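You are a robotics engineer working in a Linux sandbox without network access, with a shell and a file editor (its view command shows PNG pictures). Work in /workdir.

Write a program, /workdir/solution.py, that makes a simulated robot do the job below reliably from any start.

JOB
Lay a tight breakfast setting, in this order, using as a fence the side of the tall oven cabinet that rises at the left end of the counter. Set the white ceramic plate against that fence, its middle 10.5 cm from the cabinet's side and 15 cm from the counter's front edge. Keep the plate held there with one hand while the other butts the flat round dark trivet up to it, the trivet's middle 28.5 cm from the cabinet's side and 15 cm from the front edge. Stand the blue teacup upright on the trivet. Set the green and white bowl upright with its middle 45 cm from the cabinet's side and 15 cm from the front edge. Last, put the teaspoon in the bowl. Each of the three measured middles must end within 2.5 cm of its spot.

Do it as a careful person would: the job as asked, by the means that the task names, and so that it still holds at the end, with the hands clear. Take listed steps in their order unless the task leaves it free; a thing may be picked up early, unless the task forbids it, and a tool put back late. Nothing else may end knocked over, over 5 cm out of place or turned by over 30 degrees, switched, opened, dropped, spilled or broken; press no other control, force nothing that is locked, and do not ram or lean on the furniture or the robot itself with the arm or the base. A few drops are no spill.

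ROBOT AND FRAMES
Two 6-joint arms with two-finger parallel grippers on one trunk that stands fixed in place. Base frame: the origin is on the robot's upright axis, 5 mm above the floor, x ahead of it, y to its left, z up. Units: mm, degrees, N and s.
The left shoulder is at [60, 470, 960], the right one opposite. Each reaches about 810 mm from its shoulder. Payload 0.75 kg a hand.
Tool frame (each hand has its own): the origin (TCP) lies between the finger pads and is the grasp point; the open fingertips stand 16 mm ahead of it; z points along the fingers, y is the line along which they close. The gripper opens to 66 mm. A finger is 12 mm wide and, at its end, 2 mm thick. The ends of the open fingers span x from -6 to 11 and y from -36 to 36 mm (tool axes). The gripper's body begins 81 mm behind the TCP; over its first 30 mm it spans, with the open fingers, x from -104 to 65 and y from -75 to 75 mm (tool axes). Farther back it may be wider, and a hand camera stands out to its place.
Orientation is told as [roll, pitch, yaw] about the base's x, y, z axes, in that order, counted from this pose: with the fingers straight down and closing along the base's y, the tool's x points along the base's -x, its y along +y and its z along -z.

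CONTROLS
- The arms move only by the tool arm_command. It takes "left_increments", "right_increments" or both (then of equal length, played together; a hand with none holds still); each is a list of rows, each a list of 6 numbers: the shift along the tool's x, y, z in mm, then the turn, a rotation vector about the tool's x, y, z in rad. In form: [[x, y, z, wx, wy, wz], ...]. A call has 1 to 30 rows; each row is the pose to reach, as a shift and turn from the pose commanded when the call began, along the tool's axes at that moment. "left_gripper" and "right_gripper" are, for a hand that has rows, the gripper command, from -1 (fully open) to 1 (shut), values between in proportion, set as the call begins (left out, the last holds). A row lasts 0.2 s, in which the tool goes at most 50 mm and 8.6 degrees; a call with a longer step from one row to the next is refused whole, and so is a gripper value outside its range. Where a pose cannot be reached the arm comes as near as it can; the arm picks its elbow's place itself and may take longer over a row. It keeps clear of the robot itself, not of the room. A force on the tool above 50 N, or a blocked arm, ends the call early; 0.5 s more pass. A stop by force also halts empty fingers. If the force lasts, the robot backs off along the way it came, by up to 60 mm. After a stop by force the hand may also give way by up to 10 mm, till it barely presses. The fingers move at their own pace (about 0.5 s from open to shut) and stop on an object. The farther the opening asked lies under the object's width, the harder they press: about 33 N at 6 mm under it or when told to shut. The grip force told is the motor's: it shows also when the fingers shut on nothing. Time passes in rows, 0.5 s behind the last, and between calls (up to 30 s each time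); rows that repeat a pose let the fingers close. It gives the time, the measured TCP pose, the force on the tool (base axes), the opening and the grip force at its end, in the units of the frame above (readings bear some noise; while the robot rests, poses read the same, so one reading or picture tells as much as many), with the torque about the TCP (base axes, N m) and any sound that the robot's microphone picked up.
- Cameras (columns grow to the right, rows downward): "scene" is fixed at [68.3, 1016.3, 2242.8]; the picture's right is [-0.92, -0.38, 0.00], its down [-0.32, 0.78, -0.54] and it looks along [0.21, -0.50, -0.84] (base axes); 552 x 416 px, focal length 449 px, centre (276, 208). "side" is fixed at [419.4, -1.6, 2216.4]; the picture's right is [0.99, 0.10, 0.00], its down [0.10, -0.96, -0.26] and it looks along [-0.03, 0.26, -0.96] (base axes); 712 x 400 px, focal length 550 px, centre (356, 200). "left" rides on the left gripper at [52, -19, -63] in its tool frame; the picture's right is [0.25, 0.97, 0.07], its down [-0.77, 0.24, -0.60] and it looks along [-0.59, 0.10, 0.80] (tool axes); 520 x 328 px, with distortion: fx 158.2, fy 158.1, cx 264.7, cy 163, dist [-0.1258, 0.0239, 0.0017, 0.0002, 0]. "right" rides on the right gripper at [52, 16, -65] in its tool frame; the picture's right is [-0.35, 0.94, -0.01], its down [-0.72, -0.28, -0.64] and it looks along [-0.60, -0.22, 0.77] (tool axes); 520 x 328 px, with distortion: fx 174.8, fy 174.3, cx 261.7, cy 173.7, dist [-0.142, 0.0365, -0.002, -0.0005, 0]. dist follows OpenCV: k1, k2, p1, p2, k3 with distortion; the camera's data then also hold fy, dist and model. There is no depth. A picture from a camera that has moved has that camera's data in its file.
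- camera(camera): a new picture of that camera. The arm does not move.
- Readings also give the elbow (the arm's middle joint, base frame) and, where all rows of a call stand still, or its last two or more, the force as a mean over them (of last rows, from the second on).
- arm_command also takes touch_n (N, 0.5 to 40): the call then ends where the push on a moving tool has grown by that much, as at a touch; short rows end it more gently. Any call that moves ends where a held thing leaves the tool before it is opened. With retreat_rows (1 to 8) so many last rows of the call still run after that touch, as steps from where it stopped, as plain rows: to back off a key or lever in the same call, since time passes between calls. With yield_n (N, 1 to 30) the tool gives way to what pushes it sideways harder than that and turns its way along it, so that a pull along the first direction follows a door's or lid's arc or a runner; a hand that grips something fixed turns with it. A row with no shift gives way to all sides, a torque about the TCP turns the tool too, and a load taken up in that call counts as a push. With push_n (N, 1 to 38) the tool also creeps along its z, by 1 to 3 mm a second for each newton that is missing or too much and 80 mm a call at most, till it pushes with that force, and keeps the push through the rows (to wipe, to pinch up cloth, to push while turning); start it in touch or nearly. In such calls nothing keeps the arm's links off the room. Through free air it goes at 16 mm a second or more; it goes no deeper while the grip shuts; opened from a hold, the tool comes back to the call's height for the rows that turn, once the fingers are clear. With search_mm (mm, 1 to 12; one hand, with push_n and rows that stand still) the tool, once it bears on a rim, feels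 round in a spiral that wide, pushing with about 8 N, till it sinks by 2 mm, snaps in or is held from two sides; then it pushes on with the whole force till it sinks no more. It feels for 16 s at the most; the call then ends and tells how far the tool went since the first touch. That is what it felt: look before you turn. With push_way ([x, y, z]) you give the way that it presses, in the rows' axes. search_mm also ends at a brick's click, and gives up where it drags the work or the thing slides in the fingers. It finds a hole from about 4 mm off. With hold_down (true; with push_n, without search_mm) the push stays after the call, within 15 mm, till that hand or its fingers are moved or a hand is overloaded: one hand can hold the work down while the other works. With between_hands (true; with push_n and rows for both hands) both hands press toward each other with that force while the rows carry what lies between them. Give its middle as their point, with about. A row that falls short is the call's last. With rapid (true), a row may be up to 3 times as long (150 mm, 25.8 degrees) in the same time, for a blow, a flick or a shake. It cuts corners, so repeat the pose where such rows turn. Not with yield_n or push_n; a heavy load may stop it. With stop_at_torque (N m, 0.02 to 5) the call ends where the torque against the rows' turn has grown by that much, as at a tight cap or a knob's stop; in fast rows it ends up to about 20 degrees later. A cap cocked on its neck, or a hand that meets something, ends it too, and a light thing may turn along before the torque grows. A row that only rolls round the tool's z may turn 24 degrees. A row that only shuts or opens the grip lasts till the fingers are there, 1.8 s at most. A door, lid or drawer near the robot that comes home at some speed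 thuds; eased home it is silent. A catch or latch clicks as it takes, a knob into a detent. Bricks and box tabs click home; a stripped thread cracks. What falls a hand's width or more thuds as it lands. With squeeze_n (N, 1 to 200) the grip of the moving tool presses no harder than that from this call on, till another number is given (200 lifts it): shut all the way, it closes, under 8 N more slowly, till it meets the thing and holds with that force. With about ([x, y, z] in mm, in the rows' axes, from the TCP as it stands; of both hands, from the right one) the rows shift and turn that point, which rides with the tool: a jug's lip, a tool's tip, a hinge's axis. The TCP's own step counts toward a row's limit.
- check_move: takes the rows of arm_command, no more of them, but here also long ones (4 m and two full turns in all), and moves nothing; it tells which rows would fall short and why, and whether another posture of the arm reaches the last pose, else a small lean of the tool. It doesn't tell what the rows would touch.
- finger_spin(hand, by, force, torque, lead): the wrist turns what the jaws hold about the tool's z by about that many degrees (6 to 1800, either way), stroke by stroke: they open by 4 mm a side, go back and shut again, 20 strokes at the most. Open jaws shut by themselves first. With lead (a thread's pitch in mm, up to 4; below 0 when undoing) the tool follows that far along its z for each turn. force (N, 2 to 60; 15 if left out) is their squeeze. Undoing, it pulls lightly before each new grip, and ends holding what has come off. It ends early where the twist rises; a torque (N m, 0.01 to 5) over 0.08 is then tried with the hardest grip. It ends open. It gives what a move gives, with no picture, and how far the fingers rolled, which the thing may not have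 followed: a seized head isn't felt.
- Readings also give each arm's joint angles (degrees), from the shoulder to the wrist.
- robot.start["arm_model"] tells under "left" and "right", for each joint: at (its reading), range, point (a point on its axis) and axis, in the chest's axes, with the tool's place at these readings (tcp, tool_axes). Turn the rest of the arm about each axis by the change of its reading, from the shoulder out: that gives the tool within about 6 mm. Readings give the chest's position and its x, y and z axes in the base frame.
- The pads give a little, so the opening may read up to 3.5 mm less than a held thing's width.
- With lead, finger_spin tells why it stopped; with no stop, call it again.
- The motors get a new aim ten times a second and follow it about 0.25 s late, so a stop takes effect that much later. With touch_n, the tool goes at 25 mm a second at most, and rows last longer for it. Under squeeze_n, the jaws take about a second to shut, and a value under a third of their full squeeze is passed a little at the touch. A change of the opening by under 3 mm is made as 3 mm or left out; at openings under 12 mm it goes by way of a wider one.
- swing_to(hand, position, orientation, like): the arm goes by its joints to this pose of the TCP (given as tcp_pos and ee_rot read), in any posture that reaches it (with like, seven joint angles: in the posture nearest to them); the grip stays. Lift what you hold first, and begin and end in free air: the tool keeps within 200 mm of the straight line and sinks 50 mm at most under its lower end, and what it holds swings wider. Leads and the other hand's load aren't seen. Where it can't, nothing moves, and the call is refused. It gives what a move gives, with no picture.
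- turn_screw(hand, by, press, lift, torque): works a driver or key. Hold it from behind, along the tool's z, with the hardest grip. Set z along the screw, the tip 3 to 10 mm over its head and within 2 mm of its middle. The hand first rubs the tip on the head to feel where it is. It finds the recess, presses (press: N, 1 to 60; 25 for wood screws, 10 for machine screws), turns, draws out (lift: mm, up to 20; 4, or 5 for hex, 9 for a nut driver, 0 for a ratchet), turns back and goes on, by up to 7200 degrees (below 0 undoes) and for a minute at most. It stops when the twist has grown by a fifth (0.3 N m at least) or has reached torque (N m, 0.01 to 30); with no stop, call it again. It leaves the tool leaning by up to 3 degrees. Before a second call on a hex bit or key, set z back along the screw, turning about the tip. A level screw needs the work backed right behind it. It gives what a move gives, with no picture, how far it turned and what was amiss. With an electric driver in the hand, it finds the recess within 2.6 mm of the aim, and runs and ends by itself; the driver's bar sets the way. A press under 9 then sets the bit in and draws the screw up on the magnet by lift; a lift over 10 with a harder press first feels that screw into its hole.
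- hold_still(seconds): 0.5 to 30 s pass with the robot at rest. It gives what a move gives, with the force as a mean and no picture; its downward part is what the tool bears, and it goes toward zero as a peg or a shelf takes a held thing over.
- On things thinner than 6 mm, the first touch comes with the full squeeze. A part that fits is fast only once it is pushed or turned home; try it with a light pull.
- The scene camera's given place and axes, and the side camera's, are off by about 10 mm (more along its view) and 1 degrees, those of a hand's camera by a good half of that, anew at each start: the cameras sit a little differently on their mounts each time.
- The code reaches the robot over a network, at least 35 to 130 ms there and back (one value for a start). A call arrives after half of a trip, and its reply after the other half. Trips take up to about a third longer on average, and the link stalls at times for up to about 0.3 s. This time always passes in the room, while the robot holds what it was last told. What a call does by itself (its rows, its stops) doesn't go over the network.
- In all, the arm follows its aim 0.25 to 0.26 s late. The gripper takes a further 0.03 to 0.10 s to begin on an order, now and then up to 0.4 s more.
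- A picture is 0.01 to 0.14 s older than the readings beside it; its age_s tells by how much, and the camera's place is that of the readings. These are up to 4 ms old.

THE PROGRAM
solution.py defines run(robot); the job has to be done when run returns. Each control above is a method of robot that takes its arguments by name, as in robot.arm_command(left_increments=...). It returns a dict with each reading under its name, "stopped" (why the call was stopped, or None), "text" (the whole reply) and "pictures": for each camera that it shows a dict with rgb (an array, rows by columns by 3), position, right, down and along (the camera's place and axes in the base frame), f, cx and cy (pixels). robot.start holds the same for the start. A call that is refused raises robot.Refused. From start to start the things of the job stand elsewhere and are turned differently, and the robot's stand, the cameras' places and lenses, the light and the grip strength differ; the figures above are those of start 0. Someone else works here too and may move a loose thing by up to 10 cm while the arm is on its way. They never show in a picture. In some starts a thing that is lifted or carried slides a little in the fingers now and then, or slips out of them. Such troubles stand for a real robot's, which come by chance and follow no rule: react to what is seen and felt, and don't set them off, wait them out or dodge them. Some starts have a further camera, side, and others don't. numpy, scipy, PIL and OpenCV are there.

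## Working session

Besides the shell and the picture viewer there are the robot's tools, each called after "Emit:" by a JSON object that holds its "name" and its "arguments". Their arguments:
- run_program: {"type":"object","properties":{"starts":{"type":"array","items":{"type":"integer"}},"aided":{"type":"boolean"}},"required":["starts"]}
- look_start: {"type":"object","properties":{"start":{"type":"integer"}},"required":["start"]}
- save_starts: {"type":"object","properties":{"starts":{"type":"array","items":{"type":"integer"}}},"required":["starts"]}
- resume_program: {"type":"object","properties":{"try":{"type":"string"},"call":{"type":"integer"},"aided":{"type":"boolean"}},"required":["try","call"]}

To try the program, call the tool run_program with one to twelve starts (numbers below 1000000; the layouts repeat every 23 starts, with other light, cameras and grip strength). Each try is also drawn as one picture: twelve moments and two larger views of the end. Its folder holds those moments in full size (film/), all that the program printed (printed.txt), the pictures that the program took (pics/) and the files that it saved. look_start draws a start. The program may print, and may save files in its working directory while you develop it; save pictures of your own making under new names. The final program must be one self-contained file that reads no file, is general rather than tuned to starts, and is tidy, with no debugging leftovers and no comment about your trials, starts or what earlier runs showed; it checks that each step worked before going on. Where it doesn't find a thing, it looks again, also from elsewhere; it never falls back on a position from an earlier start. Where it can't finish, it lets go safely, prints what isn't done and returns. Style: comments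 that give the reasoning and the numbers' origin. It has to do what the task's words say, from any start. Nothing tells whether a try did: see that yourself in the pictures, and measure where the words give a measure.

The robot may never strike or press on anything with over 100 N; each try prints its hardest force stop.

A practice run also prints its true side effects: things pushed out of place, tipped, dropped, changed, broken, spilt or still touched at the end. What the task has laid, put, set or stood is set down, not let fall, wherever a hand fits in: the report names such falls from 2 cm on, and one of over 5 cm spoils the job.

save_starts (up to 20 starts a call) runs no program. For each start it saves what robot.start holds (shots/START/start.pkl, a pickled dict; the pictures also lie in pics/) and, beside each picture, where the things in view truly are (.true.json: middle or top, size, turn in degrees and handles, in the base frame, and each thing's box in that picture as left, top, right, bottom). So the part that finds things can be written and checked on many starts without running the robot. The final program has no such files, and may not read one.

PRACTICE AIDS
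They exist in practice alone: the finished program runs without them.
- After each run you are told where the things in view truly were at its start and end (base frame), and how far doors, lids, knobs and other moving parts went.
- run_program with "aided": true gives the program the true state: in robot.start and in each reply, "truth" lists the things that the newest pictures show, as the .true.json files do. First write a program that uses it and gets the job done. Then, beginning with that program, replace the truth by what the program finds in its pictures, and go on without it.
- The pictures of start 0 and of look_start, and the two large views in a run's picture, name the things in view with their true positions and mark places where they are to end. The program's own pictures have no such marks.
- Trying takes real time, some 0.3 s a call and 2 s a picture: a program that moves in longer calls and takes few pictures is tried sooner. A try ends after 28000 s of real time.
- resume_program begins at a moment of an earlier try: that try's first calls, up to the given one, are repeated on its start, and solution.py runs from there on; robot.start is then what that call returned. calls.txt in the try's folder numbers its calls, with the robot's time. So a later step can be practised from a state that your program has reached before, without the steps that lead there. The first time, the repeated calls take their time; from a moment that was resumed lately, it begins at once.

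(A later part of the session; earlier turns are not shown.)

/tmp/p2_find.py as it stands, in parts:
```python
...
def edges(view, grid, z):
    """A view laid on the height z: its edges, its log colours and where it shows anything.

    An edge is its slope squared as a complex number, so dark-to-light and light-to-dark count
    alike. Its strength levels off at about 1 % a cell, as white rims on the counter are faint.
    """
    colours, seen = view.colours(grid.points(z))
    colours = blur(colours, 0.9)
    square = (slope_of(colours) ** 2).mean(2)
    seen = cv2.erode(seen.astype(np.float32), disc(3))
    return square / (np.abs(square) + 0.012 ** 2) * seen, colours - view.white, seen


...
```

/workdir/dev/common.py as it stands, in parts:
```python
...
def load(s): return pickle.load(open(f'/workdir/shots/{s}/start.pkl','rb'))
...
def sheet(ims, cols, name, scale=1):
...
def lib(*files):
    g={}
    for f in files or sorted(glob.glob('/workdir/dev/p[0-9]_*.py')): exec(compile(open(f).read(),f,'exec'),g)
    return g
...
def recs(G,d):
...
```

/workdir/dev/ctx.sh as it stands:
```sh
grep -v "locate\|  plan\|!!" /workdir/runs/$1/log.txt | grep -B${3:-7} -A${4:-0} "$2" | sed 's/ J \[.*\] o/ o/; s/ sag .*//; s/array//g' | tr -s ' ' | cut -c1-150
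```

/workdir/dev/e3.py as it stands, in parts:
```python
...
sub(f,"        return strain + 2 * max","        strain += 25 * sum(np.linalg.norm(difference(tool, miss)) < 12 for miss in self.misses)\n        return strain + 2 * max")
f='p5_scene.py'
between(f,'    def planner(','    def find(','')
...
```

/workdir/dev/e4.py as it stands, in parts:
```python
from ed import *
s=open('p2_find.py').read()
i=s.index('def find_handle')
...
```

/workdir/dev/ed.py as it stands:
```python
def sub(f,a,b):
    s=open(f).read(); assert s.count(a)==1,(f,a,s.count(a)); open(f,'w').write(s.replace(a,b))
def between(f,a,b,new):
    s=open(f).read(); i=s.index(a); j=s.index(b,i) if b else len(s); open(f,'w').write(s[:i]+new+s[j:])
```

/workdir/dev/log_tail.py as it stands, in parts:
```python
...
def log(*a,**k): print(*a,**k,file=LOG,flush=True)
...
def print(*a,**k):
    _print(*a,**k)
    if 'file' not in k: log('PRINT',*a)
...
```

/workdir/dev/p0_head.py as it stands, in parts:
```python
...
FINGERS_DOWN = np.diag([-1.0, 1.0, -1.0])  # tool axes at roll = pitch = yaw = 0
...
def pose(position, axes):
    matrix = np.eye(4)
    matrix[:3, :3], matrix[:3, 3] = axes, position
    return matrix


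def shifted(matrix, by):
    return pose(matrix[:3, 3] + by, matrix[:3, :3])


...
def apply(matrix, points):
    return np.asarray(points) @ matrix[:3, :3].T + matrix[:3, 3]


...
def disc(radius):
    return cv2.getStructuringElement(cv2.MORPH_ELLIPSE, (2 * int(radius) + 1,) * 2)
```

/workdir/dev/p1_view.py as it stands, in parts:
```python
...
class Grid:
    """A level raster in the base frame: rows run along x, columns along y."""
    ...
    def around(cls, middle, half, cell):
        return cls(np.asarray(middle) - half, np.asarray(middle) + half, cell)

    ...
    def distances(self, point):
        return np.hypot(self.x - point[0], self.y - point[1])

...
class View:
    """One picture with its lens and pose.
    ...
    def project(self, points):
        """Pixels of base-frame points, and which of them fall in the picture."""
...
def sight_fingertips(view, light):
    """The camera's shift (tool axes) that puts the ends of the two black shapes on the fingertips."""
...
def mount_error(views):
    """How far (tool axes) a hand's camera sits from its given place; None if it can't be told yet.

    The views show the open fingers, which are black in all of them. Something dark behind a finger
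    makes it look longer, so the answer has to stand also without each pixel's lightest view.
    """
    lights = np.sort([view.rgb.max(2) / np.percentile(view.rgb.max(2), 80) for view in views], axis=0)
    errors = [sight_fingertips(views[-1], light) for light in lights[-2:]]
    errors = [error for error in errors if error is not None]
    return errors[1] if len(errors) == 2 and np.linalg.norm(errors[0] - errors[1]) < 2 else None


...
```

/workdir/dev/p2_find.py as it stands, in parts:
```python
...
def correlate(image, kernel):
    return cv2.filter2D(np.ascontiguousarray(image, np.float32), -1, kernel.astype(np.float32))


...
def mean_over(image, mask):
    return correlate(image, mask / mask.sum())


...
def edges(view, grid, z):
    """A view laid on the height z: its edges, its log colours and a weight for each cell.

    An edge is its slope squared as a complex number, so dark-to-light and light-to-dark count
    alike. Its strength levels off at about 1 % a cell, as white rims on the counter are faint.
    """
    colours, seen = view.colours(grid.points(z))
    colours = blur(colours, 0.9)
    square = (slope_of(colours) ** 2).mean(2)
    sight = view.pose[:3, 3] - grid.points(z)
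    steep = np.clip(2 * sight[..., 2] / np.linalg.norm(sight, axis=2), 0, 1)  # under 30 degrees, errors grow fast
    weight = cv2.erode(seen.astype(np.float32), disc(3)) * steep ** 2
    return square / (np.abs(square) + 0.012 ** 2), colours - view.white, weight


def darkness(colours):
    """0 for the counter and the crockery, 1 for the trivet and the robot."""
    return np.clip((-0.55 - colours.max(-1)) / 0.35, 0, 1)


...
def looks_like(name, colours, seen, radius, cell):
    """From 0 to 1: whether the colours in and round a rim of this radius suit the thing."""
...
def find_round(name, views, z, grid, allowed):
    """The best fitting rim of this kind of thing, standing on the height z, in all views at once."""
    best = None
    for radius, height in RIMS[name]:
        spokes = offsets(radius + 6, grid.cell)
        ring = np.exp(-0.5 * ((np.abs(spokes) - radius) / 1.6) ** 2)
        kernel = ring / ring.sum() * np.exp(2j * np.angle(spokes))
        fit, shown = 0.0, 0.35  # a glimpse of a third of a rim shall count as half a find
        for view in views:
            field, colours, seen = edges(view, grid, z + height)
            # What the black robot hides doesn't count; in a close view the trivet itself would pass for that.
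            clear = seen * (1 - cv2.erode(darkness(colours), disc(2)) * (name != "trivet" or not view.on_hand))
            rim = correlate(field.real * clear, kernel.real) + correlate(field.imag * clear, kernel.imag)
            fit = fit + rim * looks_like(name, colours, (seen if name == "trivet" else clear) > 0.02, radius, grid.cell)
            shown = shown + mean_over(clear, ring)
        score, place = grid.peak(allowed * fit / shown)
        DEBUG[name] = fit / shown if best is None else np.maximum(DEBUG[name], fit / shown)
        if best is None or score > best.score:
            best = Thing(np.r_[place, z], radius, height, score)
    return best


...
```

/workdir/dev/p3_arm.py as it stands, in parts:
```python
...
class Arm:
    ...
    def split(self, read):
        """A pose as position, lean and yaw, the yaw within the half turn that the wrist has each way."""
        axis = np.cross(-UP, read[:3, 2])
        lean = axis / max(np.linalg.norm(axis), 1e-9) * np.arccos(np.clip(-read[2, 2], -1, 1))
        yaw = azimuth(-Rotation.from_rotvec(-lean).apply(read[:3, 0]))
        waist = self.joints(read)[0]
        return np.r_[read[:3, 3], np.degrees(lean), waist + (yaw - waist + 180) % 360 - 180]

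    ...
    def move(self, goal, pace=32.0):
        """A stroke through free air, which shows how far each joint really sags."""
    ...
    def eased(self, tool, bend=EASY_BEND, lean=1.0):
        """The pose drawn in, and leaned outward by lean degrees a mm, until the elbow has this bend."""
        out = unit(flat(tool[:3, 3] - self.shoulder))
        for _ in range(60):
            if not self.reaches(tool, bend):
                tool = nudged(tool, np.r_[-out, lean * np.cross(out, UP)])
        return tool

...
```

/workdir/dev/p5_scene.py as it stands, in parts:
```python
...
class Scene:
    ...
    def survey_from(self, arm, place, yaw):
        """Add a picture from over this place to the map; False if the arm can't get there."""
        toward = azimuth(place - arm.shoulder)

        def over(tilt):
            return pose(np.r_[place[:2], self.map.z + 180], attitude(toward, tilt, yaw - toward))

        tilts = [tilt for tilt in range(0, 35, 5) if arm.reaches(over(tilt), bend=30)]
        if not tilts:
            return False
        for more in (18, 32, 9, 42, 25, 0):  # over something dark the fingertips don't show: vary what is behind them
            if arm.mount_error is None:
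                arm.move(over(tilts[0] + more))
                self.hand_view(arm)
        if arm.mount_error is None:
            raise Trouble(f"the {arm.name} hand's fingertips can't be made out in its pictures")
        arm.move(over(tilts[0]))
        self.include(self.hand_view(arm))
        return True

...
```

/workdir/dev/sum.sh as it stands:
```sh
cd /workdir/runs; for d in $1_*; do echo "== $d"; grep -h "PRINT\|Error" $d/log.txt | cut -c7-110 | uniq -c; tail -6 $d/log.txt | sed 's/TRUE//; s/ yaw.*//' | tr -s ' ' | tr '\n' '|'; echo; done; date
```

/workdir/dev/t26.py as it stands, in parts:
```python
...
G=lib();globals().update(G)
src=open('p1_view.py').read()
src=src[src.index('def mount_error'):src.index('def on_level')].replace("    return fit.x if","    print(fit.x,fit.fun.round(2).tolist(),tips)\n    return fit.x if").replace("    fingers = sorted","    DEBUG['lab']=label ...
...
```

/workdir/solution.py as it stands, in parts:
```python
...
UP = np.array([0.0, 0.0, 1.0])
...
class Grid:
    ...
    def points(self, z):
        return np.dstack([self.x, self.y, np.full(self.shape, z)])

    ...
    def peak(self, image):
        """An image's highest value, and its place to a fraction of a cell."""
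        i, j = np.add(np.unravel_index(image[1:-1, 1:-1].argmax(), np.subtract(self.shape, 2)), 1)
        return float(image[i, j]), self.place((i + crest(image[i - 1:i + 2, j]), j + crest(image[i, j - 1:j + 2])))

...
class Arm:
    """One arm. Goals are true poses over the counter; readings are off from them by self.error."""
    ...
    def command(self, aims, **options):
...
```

Emit:
{"name": "run_program", "arguments": {"starts": [20,21,0,16,1,12], "aided": true}}

```text
start 20: the program ran to its end; ended at 442 s after 241 calls; force stops 0; side effects: none; picture: runs/035_start20/film.png
truly, at the start (base frame, mm): side plate middle [522.0, 89.0, 920.0], turned -95.0 degrees; back counter top [618.0, 40.0, 910.0], turned -95.0 degrees; round trivet middle [456.0, -94.0, 914.0], turned -95.0 degrees; teacup middle [623.0, -82.0, 941.0], turned -108.0 degrees; cereal bowl middle [393.0, -348.0, 942.0], turned -1.0 degrees; teaspoon middle [624.0, -254.0, 916.0], turned 80.0 degrees; microwave start button middle [418.0, 557.0, 1236.0], slid to -0.0 (shut 0.0, open 2.0); oven temperature dial middle [401.0, 525.0, 938.0], turned to 0.0 degrees (shut 0.0, open 280.0); tissue box middle [445.0, -517.0, 988.0], turned -85.0 degrees
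truly, at the end (base frame, mm): side plate middle [534.0, 292.0, 920.0], turned -91.0 degrees; back counter top [618.0, 40.0, 910.0], turned -95.0 degrees; round trivet middle [528.0, 108.0, 914.0], turned -107.0 degrees; teacup middle [531.0, 100.0, 951.0], turned -105.0 degrees; cereal bowl middle [512.0, -66.0, 942.0], turned 0.0 degrees; teaspoon middle [531.0, -82.0, 954.0], turned 142.0 degrees; oven temperature dial middle [401.0, 525.0, 938.0], turned to 0.0 degrees (shut 0.0, open 280.0); tissue box middle [445.0, -517.0, 988.0], turned -85.0 degrees
truly, parts that move: microwave start button slides from 0 (shut) to 2 (open) mm: -0 at the start, -0 to -0 on the way, -0 at the end; oven temperature dial turns from 0 (shut) to 280 (open) degrees: 0 at the start, 0 to 0 on the way, 0 at the end; second back drawer slides from 0 (shut) to 380 (open) mm: 40.9 at the start, 40.9 to 40.9 on the way, 40.9 at the end; first back drawer slides from 0 (shut) to 380 (open) mm: 0 at the start, 0 to 0 on the way, 0 at the end
The setting is laid.

start 21: the program ran to its end; ended at 474 s after 282 calls; force stops 0; side effects: none; picture: runs/035_start21/film.png
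truly, at the start (base frame, mm): side plate middle [489.0, 98.0, 928.0], turned -90.0 degrees; back counter top [589.0, 58.0, 918.0], turned -90.0 degrees; round trivet middle [438.0, -89.0, 922.0], turned -90.0 degrees; teacup middle [658.0, -35.0, 949.0], turned 2.0 degrees; cereal bowl middle [408.0, -328.0, 952.0], turned 10.0 degrees; teaspoon middle [575.0, -223.0, 925.0], turned 81.0 degrees; microwave stop button middle [349.0, 617.0, 1244.0], slid to -0.0 (shut 0.0, open 2.0); microwave start button middle [349.0, 557.0, 1244.0], slid to -0.0 (shut 0.0, open 2.0); microwave timer dial middle [340.0, 587.0, 1319.0], turned to 0.0 degrees (shut 0.0, open 300.0); microwave door middle [365.0, 884.0, 1312.0], turned to 0.0 degrees (shut 0.0, open 95.0); tissue box middle [496.0, -501.0, 994.0], turned -33.0 degrees
truly, at the end (base frame, mm): side plate middle [489.0, 303.0, 928.0], turned -93.0 degrees; back counter top [589.0, 58.0, 918.0], turned -90.0 degrees; round trivet middle [492.0, 125.0, 922.0], turned -93.0 degrees; teacup middle [508.0, 116.0, 959.0], turned 16.0 degrees; cereal bowl middle [496.0, -43.0, 952.0], turned 18.0 degrees; teaspoon middle [522.0, -56.0, 965.0], turned 174.0 degrees; microwave start button middle [349.0, 557.0, 1244.0], slid to -0.0 (shut 0.0, open 2.0); oven temperature dial middle [334.0, 524.0, 946.0], turned to 0.0 degrees (shut 0.0, open 280.0); microwave timer dial middle [340.0, 587.0, 1319.0], turned to 0.0 degrees (shut 0.0, open 300.0); microwave stop button middle [349.0, 617.0, 1244.0], slid to -0.0 (shut 0.0, open 2.0); tissue box middle [496.0, -501.0, 994.0], turned -33.0 degrees
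truly, parts that move: microwave stop button slides from 0 (shut) to 2 (open) mm: -0 at the start, -0 to -0 on the way, -0 at the end; microwave start button slides from 0 (shut) to 2 (open) mm: -0 at the start, -0 to -0 on the way, -0 at the end; microwave timer dial turns from 0 (shut) to 300 (open) degrees: 0 at the start, 0 to 0 on the way, 0 at the end; microwave door turns from 0 (shut) to 95 (open) degrees: 0 at the start, 0 to 0 on the way, 0 at the end; oven temperature dial turns from 0 (shut) to 280 (open) degrees: 0 at the start, 0 to 0 on the way, 0 at the end; second back drawer slides from 0 (shut) to 380 (open) mm: 0 at the start, 0 to 0 on the way, 0 at the end; first back drawer slides from 0 (shut) to 380 (open) mm: 31.1 at the start, 31.1 to 31.1 on the way, 31.1 at the end
Setback: the cup is no longer seen where it was.
Setback: the right arm was stopped in row 10 (right hand): the held thing left the tool.
The setting is laid.

start 0: the program ran to its end; ended at 488 s after 276 calls; force stops 0; side effects: none; picture: runs/035_start0/film.png
truly, at the start (base frame, mm): side plate middle [413.0, 532.0, 935.0], turned -84.0 degrees; back counter top [519.0, 502.0, 925.0], turned -84.0 degrees; round trivet middle [382.0, 337.0, 930.0], turned -84.0 degrees; teacup middle [571.0, 361.0, 957.0], turned 78.0 degrees; cereal bowl middle [404.0, 121.0, 958.0], turned 117.0 degrees; teaspoon middle [616.0, 255.0, 932.0], turned 39.0 degrees; tissue box middle [457.0, -118.0, 985.0], turned -86.0 degrees
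truly, at the end (base frame, mm): side plate middle [387.0, 725.0, 935.0], turned -94.0 degrees; back counter top [519.0, 502.0, 925.0], turned -84.0 degrees; round trivet middle [409.0, 544.0, 930.0], turned -108.0 degrees; teacup middle [416.0, 550.0, 967.0], turned 76.0 degrees; cereal bowl middle [438.0, 377.0, 958.0], turned 116.0 degrees; teaspoon middle [414.0, 378.0, 970.0], turned -5.0 degrees; tissue box middle [457.0, -118.0, 985.0], turned -86.0 degrees
truly, parts that move: second back drawer slides from 0 (shut) to 387 (open) mm: 76.9 at the start, 76.9 to 76.9 on the way, 76.9 at the end; first back drawer slides from 0 (shut) to 387 (open) mm: 27.3 at the start, 27.3 to 27.3 on the way, 27.3 at the end; oven temperature dial turns from 0 (shut) to 280 (open) degrees: 0 at the start, 0 to 0 on the way, 0 at the end
Not done: holding the plate while the trivet was butted up to it: only the hand that held the plate can reach there.

start 16: the program ran to its end; ended at 64 s after 38 calls; force stops 0; side effects: none; picture: runs/035_start16/film.png
truly, at the start (base frame, mm): side plate middle [390.0, 429.0, 939.0], turned -86.0 degrees; back counter top [494.0, 394.0, 929.0], turned -86.0 degrees; round trivet middle [351.0, 233.0, 933.0], turned -86.0 degrees; teacup middle [567.0, 376.0, 960.0], turned 80.0 degrees; cereal bowl middle [388.0, 12.0, 963.0], turned -8.0 degrees; teaspoon middle [557.0, 128.0, 936.0], turned 80.0 degrees; first back drawer middle [450.0, 481.0, 780.0], slid to 0.0 (shut 0.0, open 386.0)
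truly, at the end (base frame, mm): side plate middle [390.0, 429.0, 939.0], turned -86.0 degrees; back counter top [494.0, 394.0, 929.0], turned -86.0 degrees; round trivet middle [351.0, 233.0, 933.0], turned -86.0 degrees; teacup middle [567.0, 376.0, 960.0], turned 80.0 degrees; cereal bowl middle [388.0, 12.0, 963.0], turned -8.0 degrees; teaspoon middle [557.0, 128.0, 936.0], turned 80.0 degrees; tissue box middle [459.0, -202.0, 988.0], turned -105.0 degrees
truly, parts that move: first back drawer slides from 0 (shut) to 386 (open) mm: 0 at the start, 0 to 0 on the way, 0 at the end; second back drawer slides from 0 (shut) to 386 (open) mm: 0 at the start, 0 to 0 on the way, 0 at the end
Giving up: the left hand's fingertips can't be made out in its pictures.
Not done: putting the plate in its place; putting the trivet in its place; putting the cup in its place; putting the bowl in its place; putting the spoon in its place.

start 1: the program ran to its end; ended at 428 s after 250 calls; force stops 0; side effects: none; picture: runs/035_start1/film.png
truly, at the start (base frame, mm): side plate middle [514.0, 114.0, 931.0], turned -89.0 degrees; back counter top [615.0, 76.0, 921.0], turned -89.0 degrees; round trivet middle [468.0, -75.0, 925.0], turned -89.0 degrees; teacup middle [688.0, -75.0, 952.0], turned 98.0 degrees; cereal bowl middle [461.0, -330.0, 952.0], turned 94.0 degrees; teaspoon middle [609.0, -229.0, 927.0], turned 83.0 degrees; microwave stop button middle [362.0, 629.0, 1247.0], slid to -0.0 (shut 0.0, open 2.0); microwave start button middle [363.0, 569.0, 1247.0], slid to -0.0 (shut 0.0, open 2.0); microwave timer dial middle [354.0, 599.0, 1322.0], turned to 0.0 degrees (shut 0.0, open 300.0); oven temperature dial middle [349.0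, 536.0, 949.0], turned to 0.0 degrees (shut 0.0, open 280.0); microwave door middle [371.0, 896.0, 1314.0], turned to 0.0 degrees (shut 0.0, open 95.0)
truly, at the end (base frame, mm): side plate middle [509.0, 319.0, 931.0], turned -90.0 degrees; back counter top [615.0, 76.0, 921.0], turned -89.0 degrees; round trivet middle [515.0, 140.0, 925.0], turned -89.0 degrees; teacup middle [510.0, 159.0, 962.0], turned 113.0 degrees; cereal bowl middle [515.0, -27.0, 952.0], turned 101.0 degrees; teaspoon middle [532.0, -44.0, 964.0], turned 130.0 degrees; microwave start button middle [363.0, 569.0, 1247.0], slid to -0.0 (shut 0.0, open 2.0); oven temperature dial middle [349.0, 536.0, 949.0], turned to 0.0 degrees (shut 0.0, open 280.0); microwave timer dial middle [354.0, 599.0, 1322.0], turned to 0.0 degrees (shut 0.0, open 300.0); microwave stop button middle [362.0, 629.0, 1247.0], slid to -0.0 (shut 0.0, open 2.0)
truly, parts that move: microwave stop button slides from 0 (shut) to 2 (open) mm: -0 at the start, -0 to -0 on the way, -0 at the end; microwave start button slides from 0 (shut) to 2 (open) mm: -0 at the start, -0 to -0 on the way, -0 at the end; microwave timer dial turns from 0 (shut) to 300 (open) degrees: 0 at the start, 0 to 0 on the way, 0 at the end; oven temperature dial turns from 0 (shut) to 280 (open) degrees: 0 at the start, 0 to 0 on the way, 0 at the end; microwave door turns from 0 (shut) to 95 (open) degrees: 0 at the start, 0 to 0 on the way, 0 at the end; second back drawer slides from 0 (shut) to 380 (open) mm: 62.9 at the start, 62.9 to 62.9 on the way, 62.9 at the end; first back drawer slides from 0 (shut) to 380 (open) mm: 26.8 at the start, 26.8 to 26.8 on the way, 26.8 at the end
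The setting is laid.

start 12: the program ran to its end; ended at 474 s after 278 calls; force stops 0; side effects: none; picture: runs/035_start12/film.png
truly, at the start (base frame, mm): side plate middle [465.0, -51.0, 930.0], turned -96.0 degrees; back counter top [560.0, -101.0, 920.0], turned -96.0 degrees; round trivet middle [370.0, -250.0, 925.0], turned 82.0 degrees; teacup middle [636.0, -155.0, 951.0], turned 33.0 degrees; cereal bowl middle [363.0, -457.0, 952.0], turned 6.0 degrees; teaspoon middle [590.0, -317.0, 927.0], turned -18.0 degrees; microwave door middle [421.0, 744.0, 1314.0], turned to 0.0 degrees (shut 0.0, open 95.0); oven temperature dial middle [354.0, 389.0, 948.0], turned to 0.0 degrees (shut 0.0, open 280.0); tissue box middle [351.0, -642.0, 996.0], turned -89.0 degrees; lid middle [647.0, -449.0, 1038.0], turned -115.0 degrees; honey jar middle [647.0, -449.0, 981.0], turned -115.0 degrees
truly, at the end (base frame, mm): side plate middle [484.0, 154.0, 930.0], turned -99.0 degrees; back counter top [560.0, -101.0, 920.0], turned -96.0 degrees; round trivet middle [467.0, -28.0, 925.0], turned 83.0 degrees; teacup middle [478.0, -13.0, 961.0], turned 44.0 degrees; cereal bowl middle [458.0, -201.0, 952.0], turned 9.0 degrees; teaspoon middle [431.0, -195.0, 965.0], turned -14.0 degrees; oven temperature dial middle [354.0, 389.0, 948.0], turned to 0.0 degrees (shut 0.0, open 280.0)
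truly, parts that move: microwave door turns from 0 (shut) to 95 (open) degrees: 0 at the start, 0 to 0 on the way, 0 at the end; oven temperature dial turns from 0 (shut) to 280 (open) degrees: 0 at the start, 0 to 0 on the way, 0 at the end; second back drawer slides from 0 (shut) to 380 (open) mm: 0 at the start, 0 to 0 on the way, 0 at the end; first back drawer slides from 0 (shut) to 380 (open) mm: 0 at the start, 0 to 0 on the way, 0 at the end; microwave timer dial turns from 0 (shut) to 300 (open) degrees: 0 at the start, 0 to 0 on the way, 0 at the end
Setback: the right arm was stopped in row 8 (right hand): the held thing left the tool.
The setting is laid.
```

```bash
cd /workdir; sh dev/sum.sh 035 | grep -v "^ "; for s in 20 21 0 1 12; do grep "find plate" runs/035_start$s/log.txt | sed -n 4,6p | tr -s ' ' | cut -c12-90; done; sh dev/ctx.sh 035_start21 "PRINT Setback" 5 0; sh dev/ctx.sh 035_start12 "PRINT Setback" 6 0; cd dev; python3 - <<'E'
from common import *
F=sorted(glob.glob('/workdir/runs/035_start16/pics/*left.png'))[1:]
sheet([cv2.imread(f)[:,:,::-1] for f in F],4,'/tmp/a.png',0.7)
E
```

```text
== 035_start0
79.349274893|plate [111. 147.] z[ 0. 21.] tilt 0|trivet [293. 150.] z[-1. 11.] tilt 0|cup [300. 153.] z[10. 74.] tilt 0|bowl [462. 161.] z[ 0. 65.] tilt 0|spoon [459. 137.] z[ 2. 88.] tilt 33|
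== 035_start1
69.18942327299999|plate [ 95. 148.] z[ 0. 20.] tilt 0|trivet [274. 151.] z[-2. 10.] tilt 0|cup [267. 151.] z[10. 72.] tilt 0|bowl [441. 148.] z[ 0. 63.] tilt 0|spoon [459. 165.] z[ 1. 85.] tilt 34|
== 035_start12
87.045595062|plate [ 94. 148.] z[ 0. 20.] tilt 0|trivet [277. 150.] z[-1. 11.] tilt 0|cup [271. 151.] z[10. 72.] tilt 0|bowl [450. 159.] z[ 0. 64.] tilt 0|spoon [447. 132.] z[ 1. 89.] tilt 35|
== 035_start16
1.1453330609999999|plate [303. 152.] z[ 0. 20.] tilt 0|trivet [496. 100.] z[-2. 10.] tilt 0|cup [381. 322.] z[ 0. 63.] tilt 0|bowl [719. 121.] z[ 0. 68.] tilt 0|spoon [615. 298.] z[ 0. 14.] tilt 0|
== 035_start20
63.099908841|plate [ 96. 144.] z[ 0. 20.] tilt 0|trivet [280. 154.] z[-2. 10.] tilt 0|cup [275. 161.] z[10. 72.] tilt 0|bowl [455. 154.] z[ 0. 65.] tilt 0|spoon [469. 174.] z[ 1. 87.] tilt 33|
== 035_start21
66.829953815|plate [ 95. 150.] z[ 0. 20.] tilt 0|trivet [273. 153.] z[-1. 10.] tilt 0|cup [286. 156.] z[10. 72.] tilt 0|bowl [441. 157.] z[ 0. 68.] tilt 0|spoon [454. 183.] z[ 0. 94.] tilt 35|
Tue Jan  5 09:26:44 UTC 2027
 OK 0.64 r103.0 [111. 146. 0.] TRUE [115. 143.] z[-6. 31.] tilt 4 yaw -90.0
 OK 0.63 r95.0 [100. 148. 0.] TRUE [ 95. 143.] z[-4. 30.] tilt 4 yaw -90.0
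 OK 0.65 r101.0 [ 94. 147. 0.] TRUE [ 95. 144.] z[-5. 30.] tilt 4 yaw -90.0
 OK 0.50 r95.0 [123. 140. 0.] TRUE [122. 147.] z[ 0. 20.] tilt 0 yaw -91.0
 NO 0.40 r95.0 [ 97. 148. 0.] TRUE [ 95. 150.] z[-1. 23.] tilt 1 yaw -92.0
 OK 0.80 r99.0 [ 90. 152. 0.] TRUE [ 95. 150.] z[-2. 24.] tilt 1 yaw -93.0
 NO 0.29 r95.0 [143. 164. 0.] TRUE [135. 144.] z[-18. 62.] tilt 14 yaw -92.0
 NO 0.34 r97.0 [115. 152. 0.] TRUE [111. 144.] z[-17. 62.] tilt 14 yaw -94.0
 OK 0.69 r97.0 [108. 145. 0.] TRUE [111. 147.] z[ 0. 21.] tilt 0 yaw -94.0
 OK 0.86 r99.0 [116. 150. 0.] TRUE [116. 150.] z[ 0. 20.] tilt 0 yaw -88.0
 OK 0.92 r99.0 [ 95. 149. 0.] TRUE [ 95. 148.] z[ 0. 20.] tilt 0 yaw -89.0
 OK 1.02 r99.0 [ 95. 148. 0.] TRUE [ 95. 148.] z[ 0. 20.] tilt 0 yaw -90.0
 OK 1.06 r99.0 [121. 148. 0.] TRUE [121. 147.] z[ 0. 21.] tilt 0 yaw -97.0
 OK 1.08 r99.0 [ 95. 148. 0.] TRUE [ 94. 148.] z[-1. 23.] tilt 1 yaw -98.0
 OK 1.07 r99.0 [ 95. 148. 0.] TRUE [ 94. 148.] z[-1. 23.] tilt 1 yaw -99.0
 #149 mv r [471. 238. 107.] miss [-1. -1.1 -0.9 0. 0.5 -0. ] o 65.9
 find cup OK 0.52 r42.0 [429. 309. 0.] 10 TRUE [433. 306.] z[ 0. 62.] tilt 0 yaw 2.0
 #153 grip r (32,) {} 32.0 [465. 228. 94.] 
 #154 mv r [440. 259. 78.] miss [-0.4 -0.3 0.7 -0.1 0.1 0.2] o 32.0
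 find cup NO 0.16 r42.0 [429. 310. 0.] TRUE [433. 306.] z[ 0. 62.] tilt 0 yaw 2.0
PRINT Setback: the cup is no longer seen where it was.
--
 find cup OK 0.36 r42.0 [430. 309. 0.] 5 TRUE [433. 306.] z[ 0. 62.] tilt 0 yaw 2.0
 #168 mv r [423. 270. 68.] miss [-0.3 0.3 1.1 0.1 0.2 -0. ] o 32.0
 #169 mv r [408. 280. 55.] miss [0.9 0.4 0. 0.2 0.2 0.1] o 32.0
 #170 grip r (0,) {'squeeze': 32} 7.8 [408. 280. 55.] 
 #171 mv r [428. 256. 55.] miss [-1.4 0.5 0.7 0.2 0.2 -0. ] o 7.7
PRINT Setback: the right arm was stopped in row 10 (right hand): the held thing left the tool.
 find spoon OK 0.83 r70.0 [553. 306. 0.] 164 TRUE [552. 302.] z[ 0. 14.] tilt 0 yaw -18.0
 #221 mv r [552. 303. 38.] miss [-2.6 -0.2 -2.3 -0. 0.7 0.1] o 30.0
 #222 mv r [552. 305. 15.] miss [-1.8 0.1 3.4 0.2 0.3 0.1] o 30.3
 #223 grip r (14,) {} 15.3 [556. 303. 18.] 
 #224 mv r [552. 305. 12.] miss [-2.2 -2.9 5.6 -0.1 0.3 0. ] o 15.3
 #225 grip r (0,) {'squeeze': 32} 4.5 [556. 303. 18.] 
PRINT Setback: the right arm was stopped in row 8 (right hand): the held thing left the tool.
```

View /tmp/a.png

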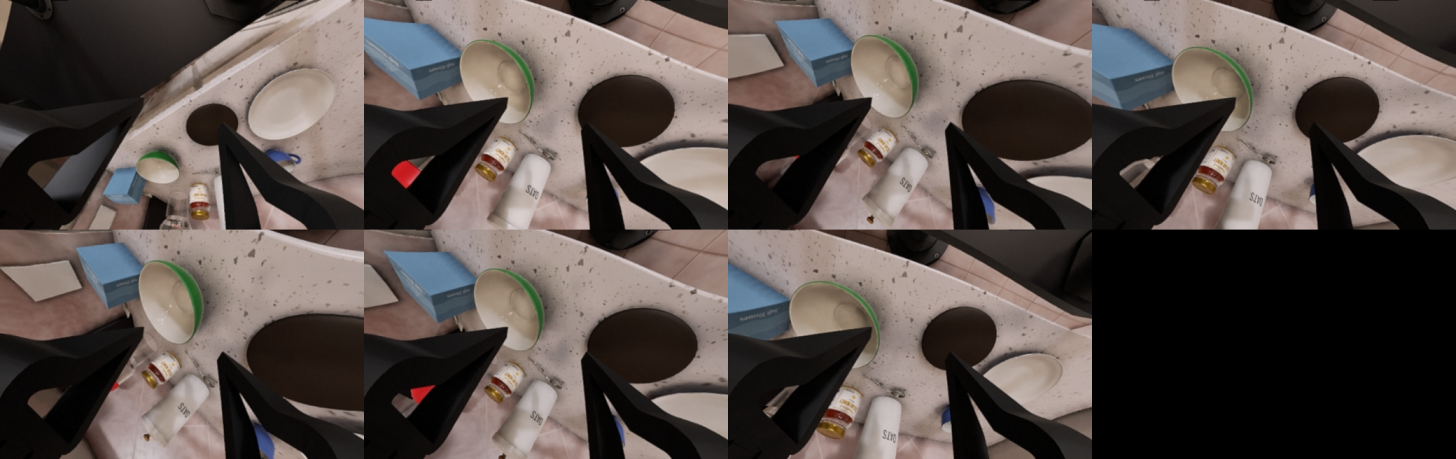

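```bash
cd /workdir/dev; cat > t76.py <<'E'
from common import *
G=lib();globals().update(G)
s=load(16);R=Rotation
T=pose(s['left_tcp_pos'],R.from_euler('xyz',s['left_ee_rot'],degrees=True).as_matrix()@FINGERS_DOWN)
vs=[]
for f in sorted(glob.glob('/workdir/runs/035_start16/pics/*left.png'))[1:]:
    p=dict(s['pictures']['left']);p['rgb']=cv2.imread(f)[:,:,::-1];vs.append(View('left',p,T))
L=[v.rgb.max(2)/np.percentile(v.rgb.max(2),80) for v in vs]
for l in L+list(np.sort(L,0)[-2:]): print(sight_fingertips(vs[0],l))
ims=[]
for l in np.sort(L,0)[-2:]:
    z, y = np.meshgrid(np.arange(-25, 65, 0.25), np.arange(-70, 70, 0.25), indexing="ij")
    px=vs[0].project(apply(T,np.dstack([np.full(z.shape,6.),y,z])))[0].astype(np.float32)
    l=cv2.remap(l,px,None,cv2.INTER_LINEAR,borderValue=1)
    m=(cv2.dilate((l<0.36).astype(np.uint8),disc(8))>0)&(l<0.55)
    g=(l*200).clip(0,255);ims.append(np.dstack([g+80*m,g,g]).astype(np.uint8))
sheet(ims,2,'/tmp/a.png')
E
python3 t76.py
```

```text
None
None
None
None
None
None
None
None
[ 1.6 -1.  -0.3]
```

View /tmp/a.png

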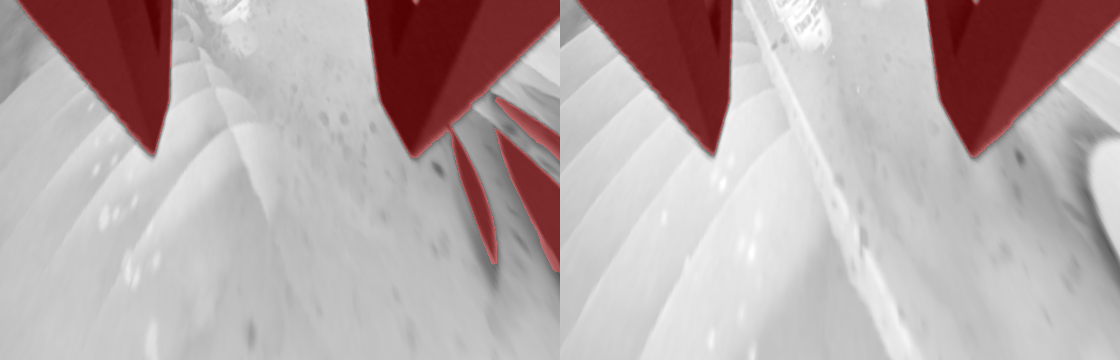

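```bash
cd /workdir/dev; python3 - <<'E'
from ed import *
sub('p5_scene.py','''        for more in (18, 32, 9, 42, 25, 0):  # over something dark the fingertips don't show: vary what is behind them
            if arm.mount_error is None:
                arm.move(over(tilts[0] + more))
''','''        # Over something dark the fingertips don't show: vary what is behind them.
        for more, aside in ((18, 0), (32, 0), (9, -60), (42, 60), (25, -100), (0, 100), (36, -60), (15, 60)):
            if arm.mount_error is None:
                arm.move(arm.eased(shifted(over(tilts[0] + more), [0, aside, 0])))
''')
sub('p1_view.py','''    errors = [sight_fingertips(views[-1], light) for light in lights[-2:]]
    errors = [error for error in errors if error is not None]
    return errors[1] if len(errors) == 2 and np.linalg.norm(errors[0] - errors[1]) < 2 else None
''','''    error = sight_fingertips(views[-1], lights[-1])
    if error is None or len(views) > 6:
        return error
    check = sight_fingertips(views[-1], lights[-2]) if len(views) > 1 else None
    return error if check is not None and np.linalg.norm(check - error) < 2 else None
''')
sub('p1_view.py','''so the answer has to stand also without each pixel's lightest view.''','''so with few views the answer has to stand without each pixel's lightest, too.''')
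E
cat > t77.py <<'E'
from common import *
G=lib();O=lib(*sorted(glob.glob('bak34/p*.py')));globals().update(G)
for r in recs(G,'035_start21'):
    if r['name']=='cup' and r['near'] is not None:
        c=r['found']['place'];g=Grid.around(c,150,2.0)
        print(round(r['found']['score'],2),[round(L['find_round']('cup',r['views'],c[2],g,1.5*(g.distances(c)<15)).score,2) for L in(O,G)])
E
python3 t77.py; grep -n "squeeze_n.: 32" ../runs/035_start21/calls.txt | cut -c1-100; grep -A4 "squeeze_n.: 32" ../runs/035_start21/calls.txt | sed -n 7,11p | cut -c1-260; head -c 600 ../runs/035_start21/calls.txt; ls ../runs/035_start21
```

```text
0.52 [0.89, 0.53]
0.16 [0.56, 0.17]
0.46 [0.92, 0.46]
0.36 [0.61, 0.37]
0.38 [0.6, 0.59]
0.84 [0.95, 0.85]
0.52 [0.66, 0.51]
0.92 [0.93, 0.92]
0.99 [0.99, 0.99]
1 2.2 s arm_command
2 7.3 s arm_command
3 10.4 s arm_command
4 14.0 s arm_command
5 14.7 s arm_command
6 18.7 s arm_command
7 19.4 s arm_command
8 19.4 s camera
9 21.0 s arm_command
10 22.1 s hold_still
11 22.1 s camera
12 23.7 s arm_command
13 24.8 s hold_still
14 24.8 s camera
15 24.9 s camera
16 29.1 s arm_command
17 30.1 s hold_still
18 30.2 s camera
19 32.4 s arm_command
20 33.4 s hold_still
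21 33.5 s camera
22 36.1 s arm_command
23 37.1 s hold_still
24 37.2 s camera
25 40.2 s arm_command
26 41.3 s hold_still
27 41.3 s camera
28 44.8 s arm_command
29 45.8 s hold_still
30 45.9 s camera
31 bare.png
calls.txt
film
film.png
log.txt
pics
printed.txt
rec.pkl
solution.py
```

```bash
cd /workdir/dev; python3 - <<'E'
from ed import *
f='p2_find.py'
between(f,'''    sight = view.pose[:3, 3] - grid.points(z)''','''def darkness''','''    return square / (np.abs(square) + 0.012 ** 2), colours - view.white, cv2.erode(seen.astype(np.float32), disc(3))


''')
sub(f,'its log colours and a weight for each cell.','its log colours and where it shows anything.')
between(f,'''            rim = correlate(field.real * clear''','''        score, place = grid.peak(allowed * fit / shown)''','''            suits = looks_like(name, colours, seen if name == "trivet" else clear, radius, grid.cell)
            if name == "plate":  # a low camera misplaces its far side: trust sight lines from 30 degrees on
                sight = view.pose[:3, 3] - grid.points(z + height)
                clear = clear * np.clip(2 * sight[..., 2] / np.linalg.norm(sight, axis=2), 0, 1) ** 2
            rim = correlate(field.real * clear, kernel.real) + correlate(field.imag * clear, kernel.imag)
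            fit, shown = fit + rim * suits, shown + mean_over(clear, ring)
''')
E
python3 t77.py | head -3; sed -n 165,174p ../runs/035_start21/calls.txt; cat p[0-9]_*.py > ../solution.py; cat >> ../solution.py <<'E'
def run(robot):
    a=Arm(robot,'right')
    def rep():
        r=robot.camera(camera='right');t=r['truth'];t=t['things'] if isinstance(t,dict) else t
        c=[x for x in t if x['name']=='teacup'][0];print(a.read[:3,3].round(),a.opening,c['centre'],c['tilt'])
    rep()
    for k in range(6):
        try: a.command([shifted(a.aim,UP*i*2.5) for i in (1,2,3,4)])
        except Setback as e: print(e)
        rep()
E
```

```text
0.52 [0.89, 0.89]
0.16 [0.56, 0.56]
0.46 [0.92, 0.92]
165 275.6 s hold_still
166 275.6 s camera
167 276.4 s camera
168 278.8 s arm_command
169 281.0 s arm_command
170 281.9 s arm_command
171 284.5 s arm_command
172 287.3 s arm_command
173 288.9 s arm_command
174 289.8 s arm_command
```

Emit:
{"name": "resume_program", "arguments": {"try": "035_start21", "call": 171, "aided": true}}

```text
start 21: the program ran to its end; ended at 294 s after 13 calls; force stops 0; side effects: none; picture: runs/036_start21/film.png
truly, at the start (base frame, mm): side plate middle [489.0, 98.0, 928.0], turned -90.0 degrees; back counter top [589.0, 58.0, 918.0], turned -90.0 degrees; round trivet middle [438.0, -89.0, 922.0], turned -90.0 degrees; teacup middle [658.0, -35.0, 949.0], turned 2.0 degrees; cereal bowl middle [408.0, -328.0, 952.0], turned 10.0 degrees; teaspoon middle [575.0, -223.0, 925.0], turned 81.0 degrees; microwave stop button middle [349.0, 617.0, 1244.0], slid to -0.0 (shut 0.0, open 2.0); microwave start button middle [349.0, 557.0, 1244.0], slid to -0.0 (shut 0.0, open 2.0); microwave timer dial middle [340.0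, 587.0, 1319.0], turned to 0.0 degrees (shut 0.0, open 300.0); microwave door middle [365.0, 884.0, 1312.0], turned to 0.0 degrees (shut 0.0, open 95.0); tissue box middle [496.0, -501.0, 994.0], turned -33.0 degrees
truly, at the end (base frame, mm): side plate middle [489.0, 303.0, 928.0], turned -93.0 degrees; back counter top [589.0, 58.0, 918.0], turned -90.0 degrees; round trivet middle [492.0, 125.0, 922.0], turned -93.0 degrees; teacup middle [677.0, -48.0, 949.0], turned 0.0 degrees; cereal bowl middle [408.0, -328.0, 952.0], turned 10.0 degrees; teaspoon middle [575.0, -223.0, 925.0], turned 81.0 degrees; canister middle [800.0, -192.0, 1020.0], turned -44.0 degrees; lid middle [800.0, -192.0, 1131.0], turned -44.0 degrees; first back drawer middle [520.0, 146.0, 771.0], slid to 31.1 (shut 0.0, open 380.0); lid middle [758.0, -317.0, 1030.0], turned -100.0 degrees; honey jar middle [758.0, -317.0, 976.0], turned -100.0 degrees; microwave start button middle [349.0, 557.0, 1244.0], slid to -0.0 (shut 0.0, open 2.0); second back drawer middle [549.0, -312.0, 771.0], slid to 0.0 (shut 0.0, open 380.0); microwave timer dial middle [340.0, 587.0, 1319.0], turned to 0.0 degrees (shut 0.0, open 300.0); microwave stop button middle [349.0, 617.0, 1244.0], slid to -0.0 (shut 0.0, open 2.0)
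truly, parts that move: microwave stop button slides from 0 (shut) to 2 (open) mm: -0 at the start, -0 to -0 on the way, -0 at the end; microwave start button slides from 0 (shut) to 2 (open) mm: -0 at the start, -0 to -0 on the way, -0 at the end; microwave timer dial turns from 0 (shut) to 300 (open) degrees: 0 at the start, 0 to 0 on the way, 0 at the end; microwave door turns from 0 (shut) to 95 (open) degrees: 0 at the start, 0 to 0 on the way, 0 at the end; second back drawer slides from 0 (shut) to 380 (open) mm: 0 at the start, 0 to 0 on the way, 0 at the end; first back drawer slides from 0 (shut) to 380 (open) mm: 31.1 at the start, 31.1 to 31.1 on the way, 31.1 at the end
[601. -41. 983.] 7.7 [634.0, -52.0, 950.0] 2
[600. -42. 985.] 7.0 [635.0, -51.0, 950.0] 2
[600. -42. 990.] 7.0 [635.0, -51.0, 954.0] 2
[ 600.  -42. 1000.] 6.9 [636.0, -51.0, 963.0] 2
the right arm was stopped in row 4 (right hand): the held thing left the tool
[ 600.  -42. 1014.] 0.0 [677.0, -48.0, 951.0] 6
[ 601.  -42. 1023.] 0.0 [677.0, -48.0, 949.0] 0
[ 600.  -42. 1027.] 0.0 [677.0, -48.0, 949.0] 0
```

```bash
cd /workdir/dev; python3 - <<'E'
import glob,re,numpy as np
nums=lambda s:[float(x) for x in re.findall(r'-?\d+\.?\d*',s)]
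for f in sorted(glob.glob('/workdir/runs/03[345]*/log.txt')):
    L=open(f).read().split('\n');out=[]
    for n in('plate','trivet','bowl'):
        M=[l for l in L if f'find {n} OK' in l and 'HELD' not in l]
        if not M: break
        x=nums(M[-1]);out.append(f"{n[0]} r{x[1]:.0f} m {x[2]:.0f},{x[3]:.0f} t {x[5]:.0f},{x[6]:.0f}")
    print(f.split('/')[3][1:].replace('start',''),*out,sep=' | ')
E
```

```text
33_0 | p r99 m 298,149 t 305,152 | t r72 m 487,97 t 496,101 | b r69 m 697,99 t 713,100
33_10 | p r97 m 94,151 t 93,153 | t r72 m 273,151 t 270,153 | b r67 m 453,157 t 452,156
33_13 | p r99 m 97,151 t 96,153 | t r75 m 278,149 t 273,151 | b r77 m 450,149 t 450,147
33_15 | p r101 m 96,145 t 97,146 | t r78 m 276,150 t 268,153 | b r73 m 447,150 t 444,149
33_19 | p r99 m 94,155 t 96,156 | t r75 m 276,151 t 276,156 | b r75 m 448,144 t 450,145
33_3 | p r97 m 93,152 t 95,153 | t r75 m 276,151 t 278,153 | b r75 m 452,143 t 460,147
33_4 | p r101 m 97,151 t 99,148 | t r75 m 276,152 t 274,150 | b r71 m 450,158 t 445,158
33_6 | p r99 m 98,150 t 98,152 | t r75 m 277,152 t 273,154 | b r69 m 448,155 t 448,156
34_0 | p r95 m 99,157 t 102,155 | t r75 m 278,152 t 284,157 | b r69 m 697,97 t 713,100
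34_11 | p r97 m 101,153 t 102,153 | t r75 m 285,148 t 286,152 | b r77 m 449,156 t 453,157
34_14 | p r97 m 94,150 t 95,149 | t r72 m 274,152 t 272,153 | b r71 m 446,152 t 445,152
34_15 | p r101 m 95,153 t 96,154 | t r78 m 272,149 t 265,151 | b r73 m 452,147 t 447,147
34_20 | p r99 m 94,160 t 96,160 | t r72 m 279,156 t 277,156 | b r71 m 743,61 t 746,60
34_21 | p r99 m 98,153 t 99,153 | t r75 m 279,151 t 280,153 | b r73 m 443,148 t 445,148
34_22 | p r97 m 94,153 t 94,150 | t r75 m 273,153 t 273,152 | b r75 m 453,158 t 450,155
34_5 | p r101 m 99,151 t 101,150 | t r72 m 273,147 t 277,153 | b r77 m 453,143 t 456,145
35_0 | p r97 m 108,143 t 111,147 | t r72 m 287,142 t 293,150 | b r69 m 450,157 t 462,161
35_1 | p r99 m 95,150 t 95,148 | t r75 m 277,151 t 274,151 | b r69 m 442,152 t 441,148
35_12 | p r99 m 95,149 t 94,148 | t r75 m 275,149 t 277,150 | b r69 m 451,160 t 450,159
35_16
35_20 | p r99 m 93,143 t 96,144 | t r75 m 276,152 t 280,154 | b r71 m 452,155 t 455,154
35_21 | p r99 m 92,151 t 95,150 | t r75 m 271,149 t 273,153 | b r73 m 440,157 t 441,157
```

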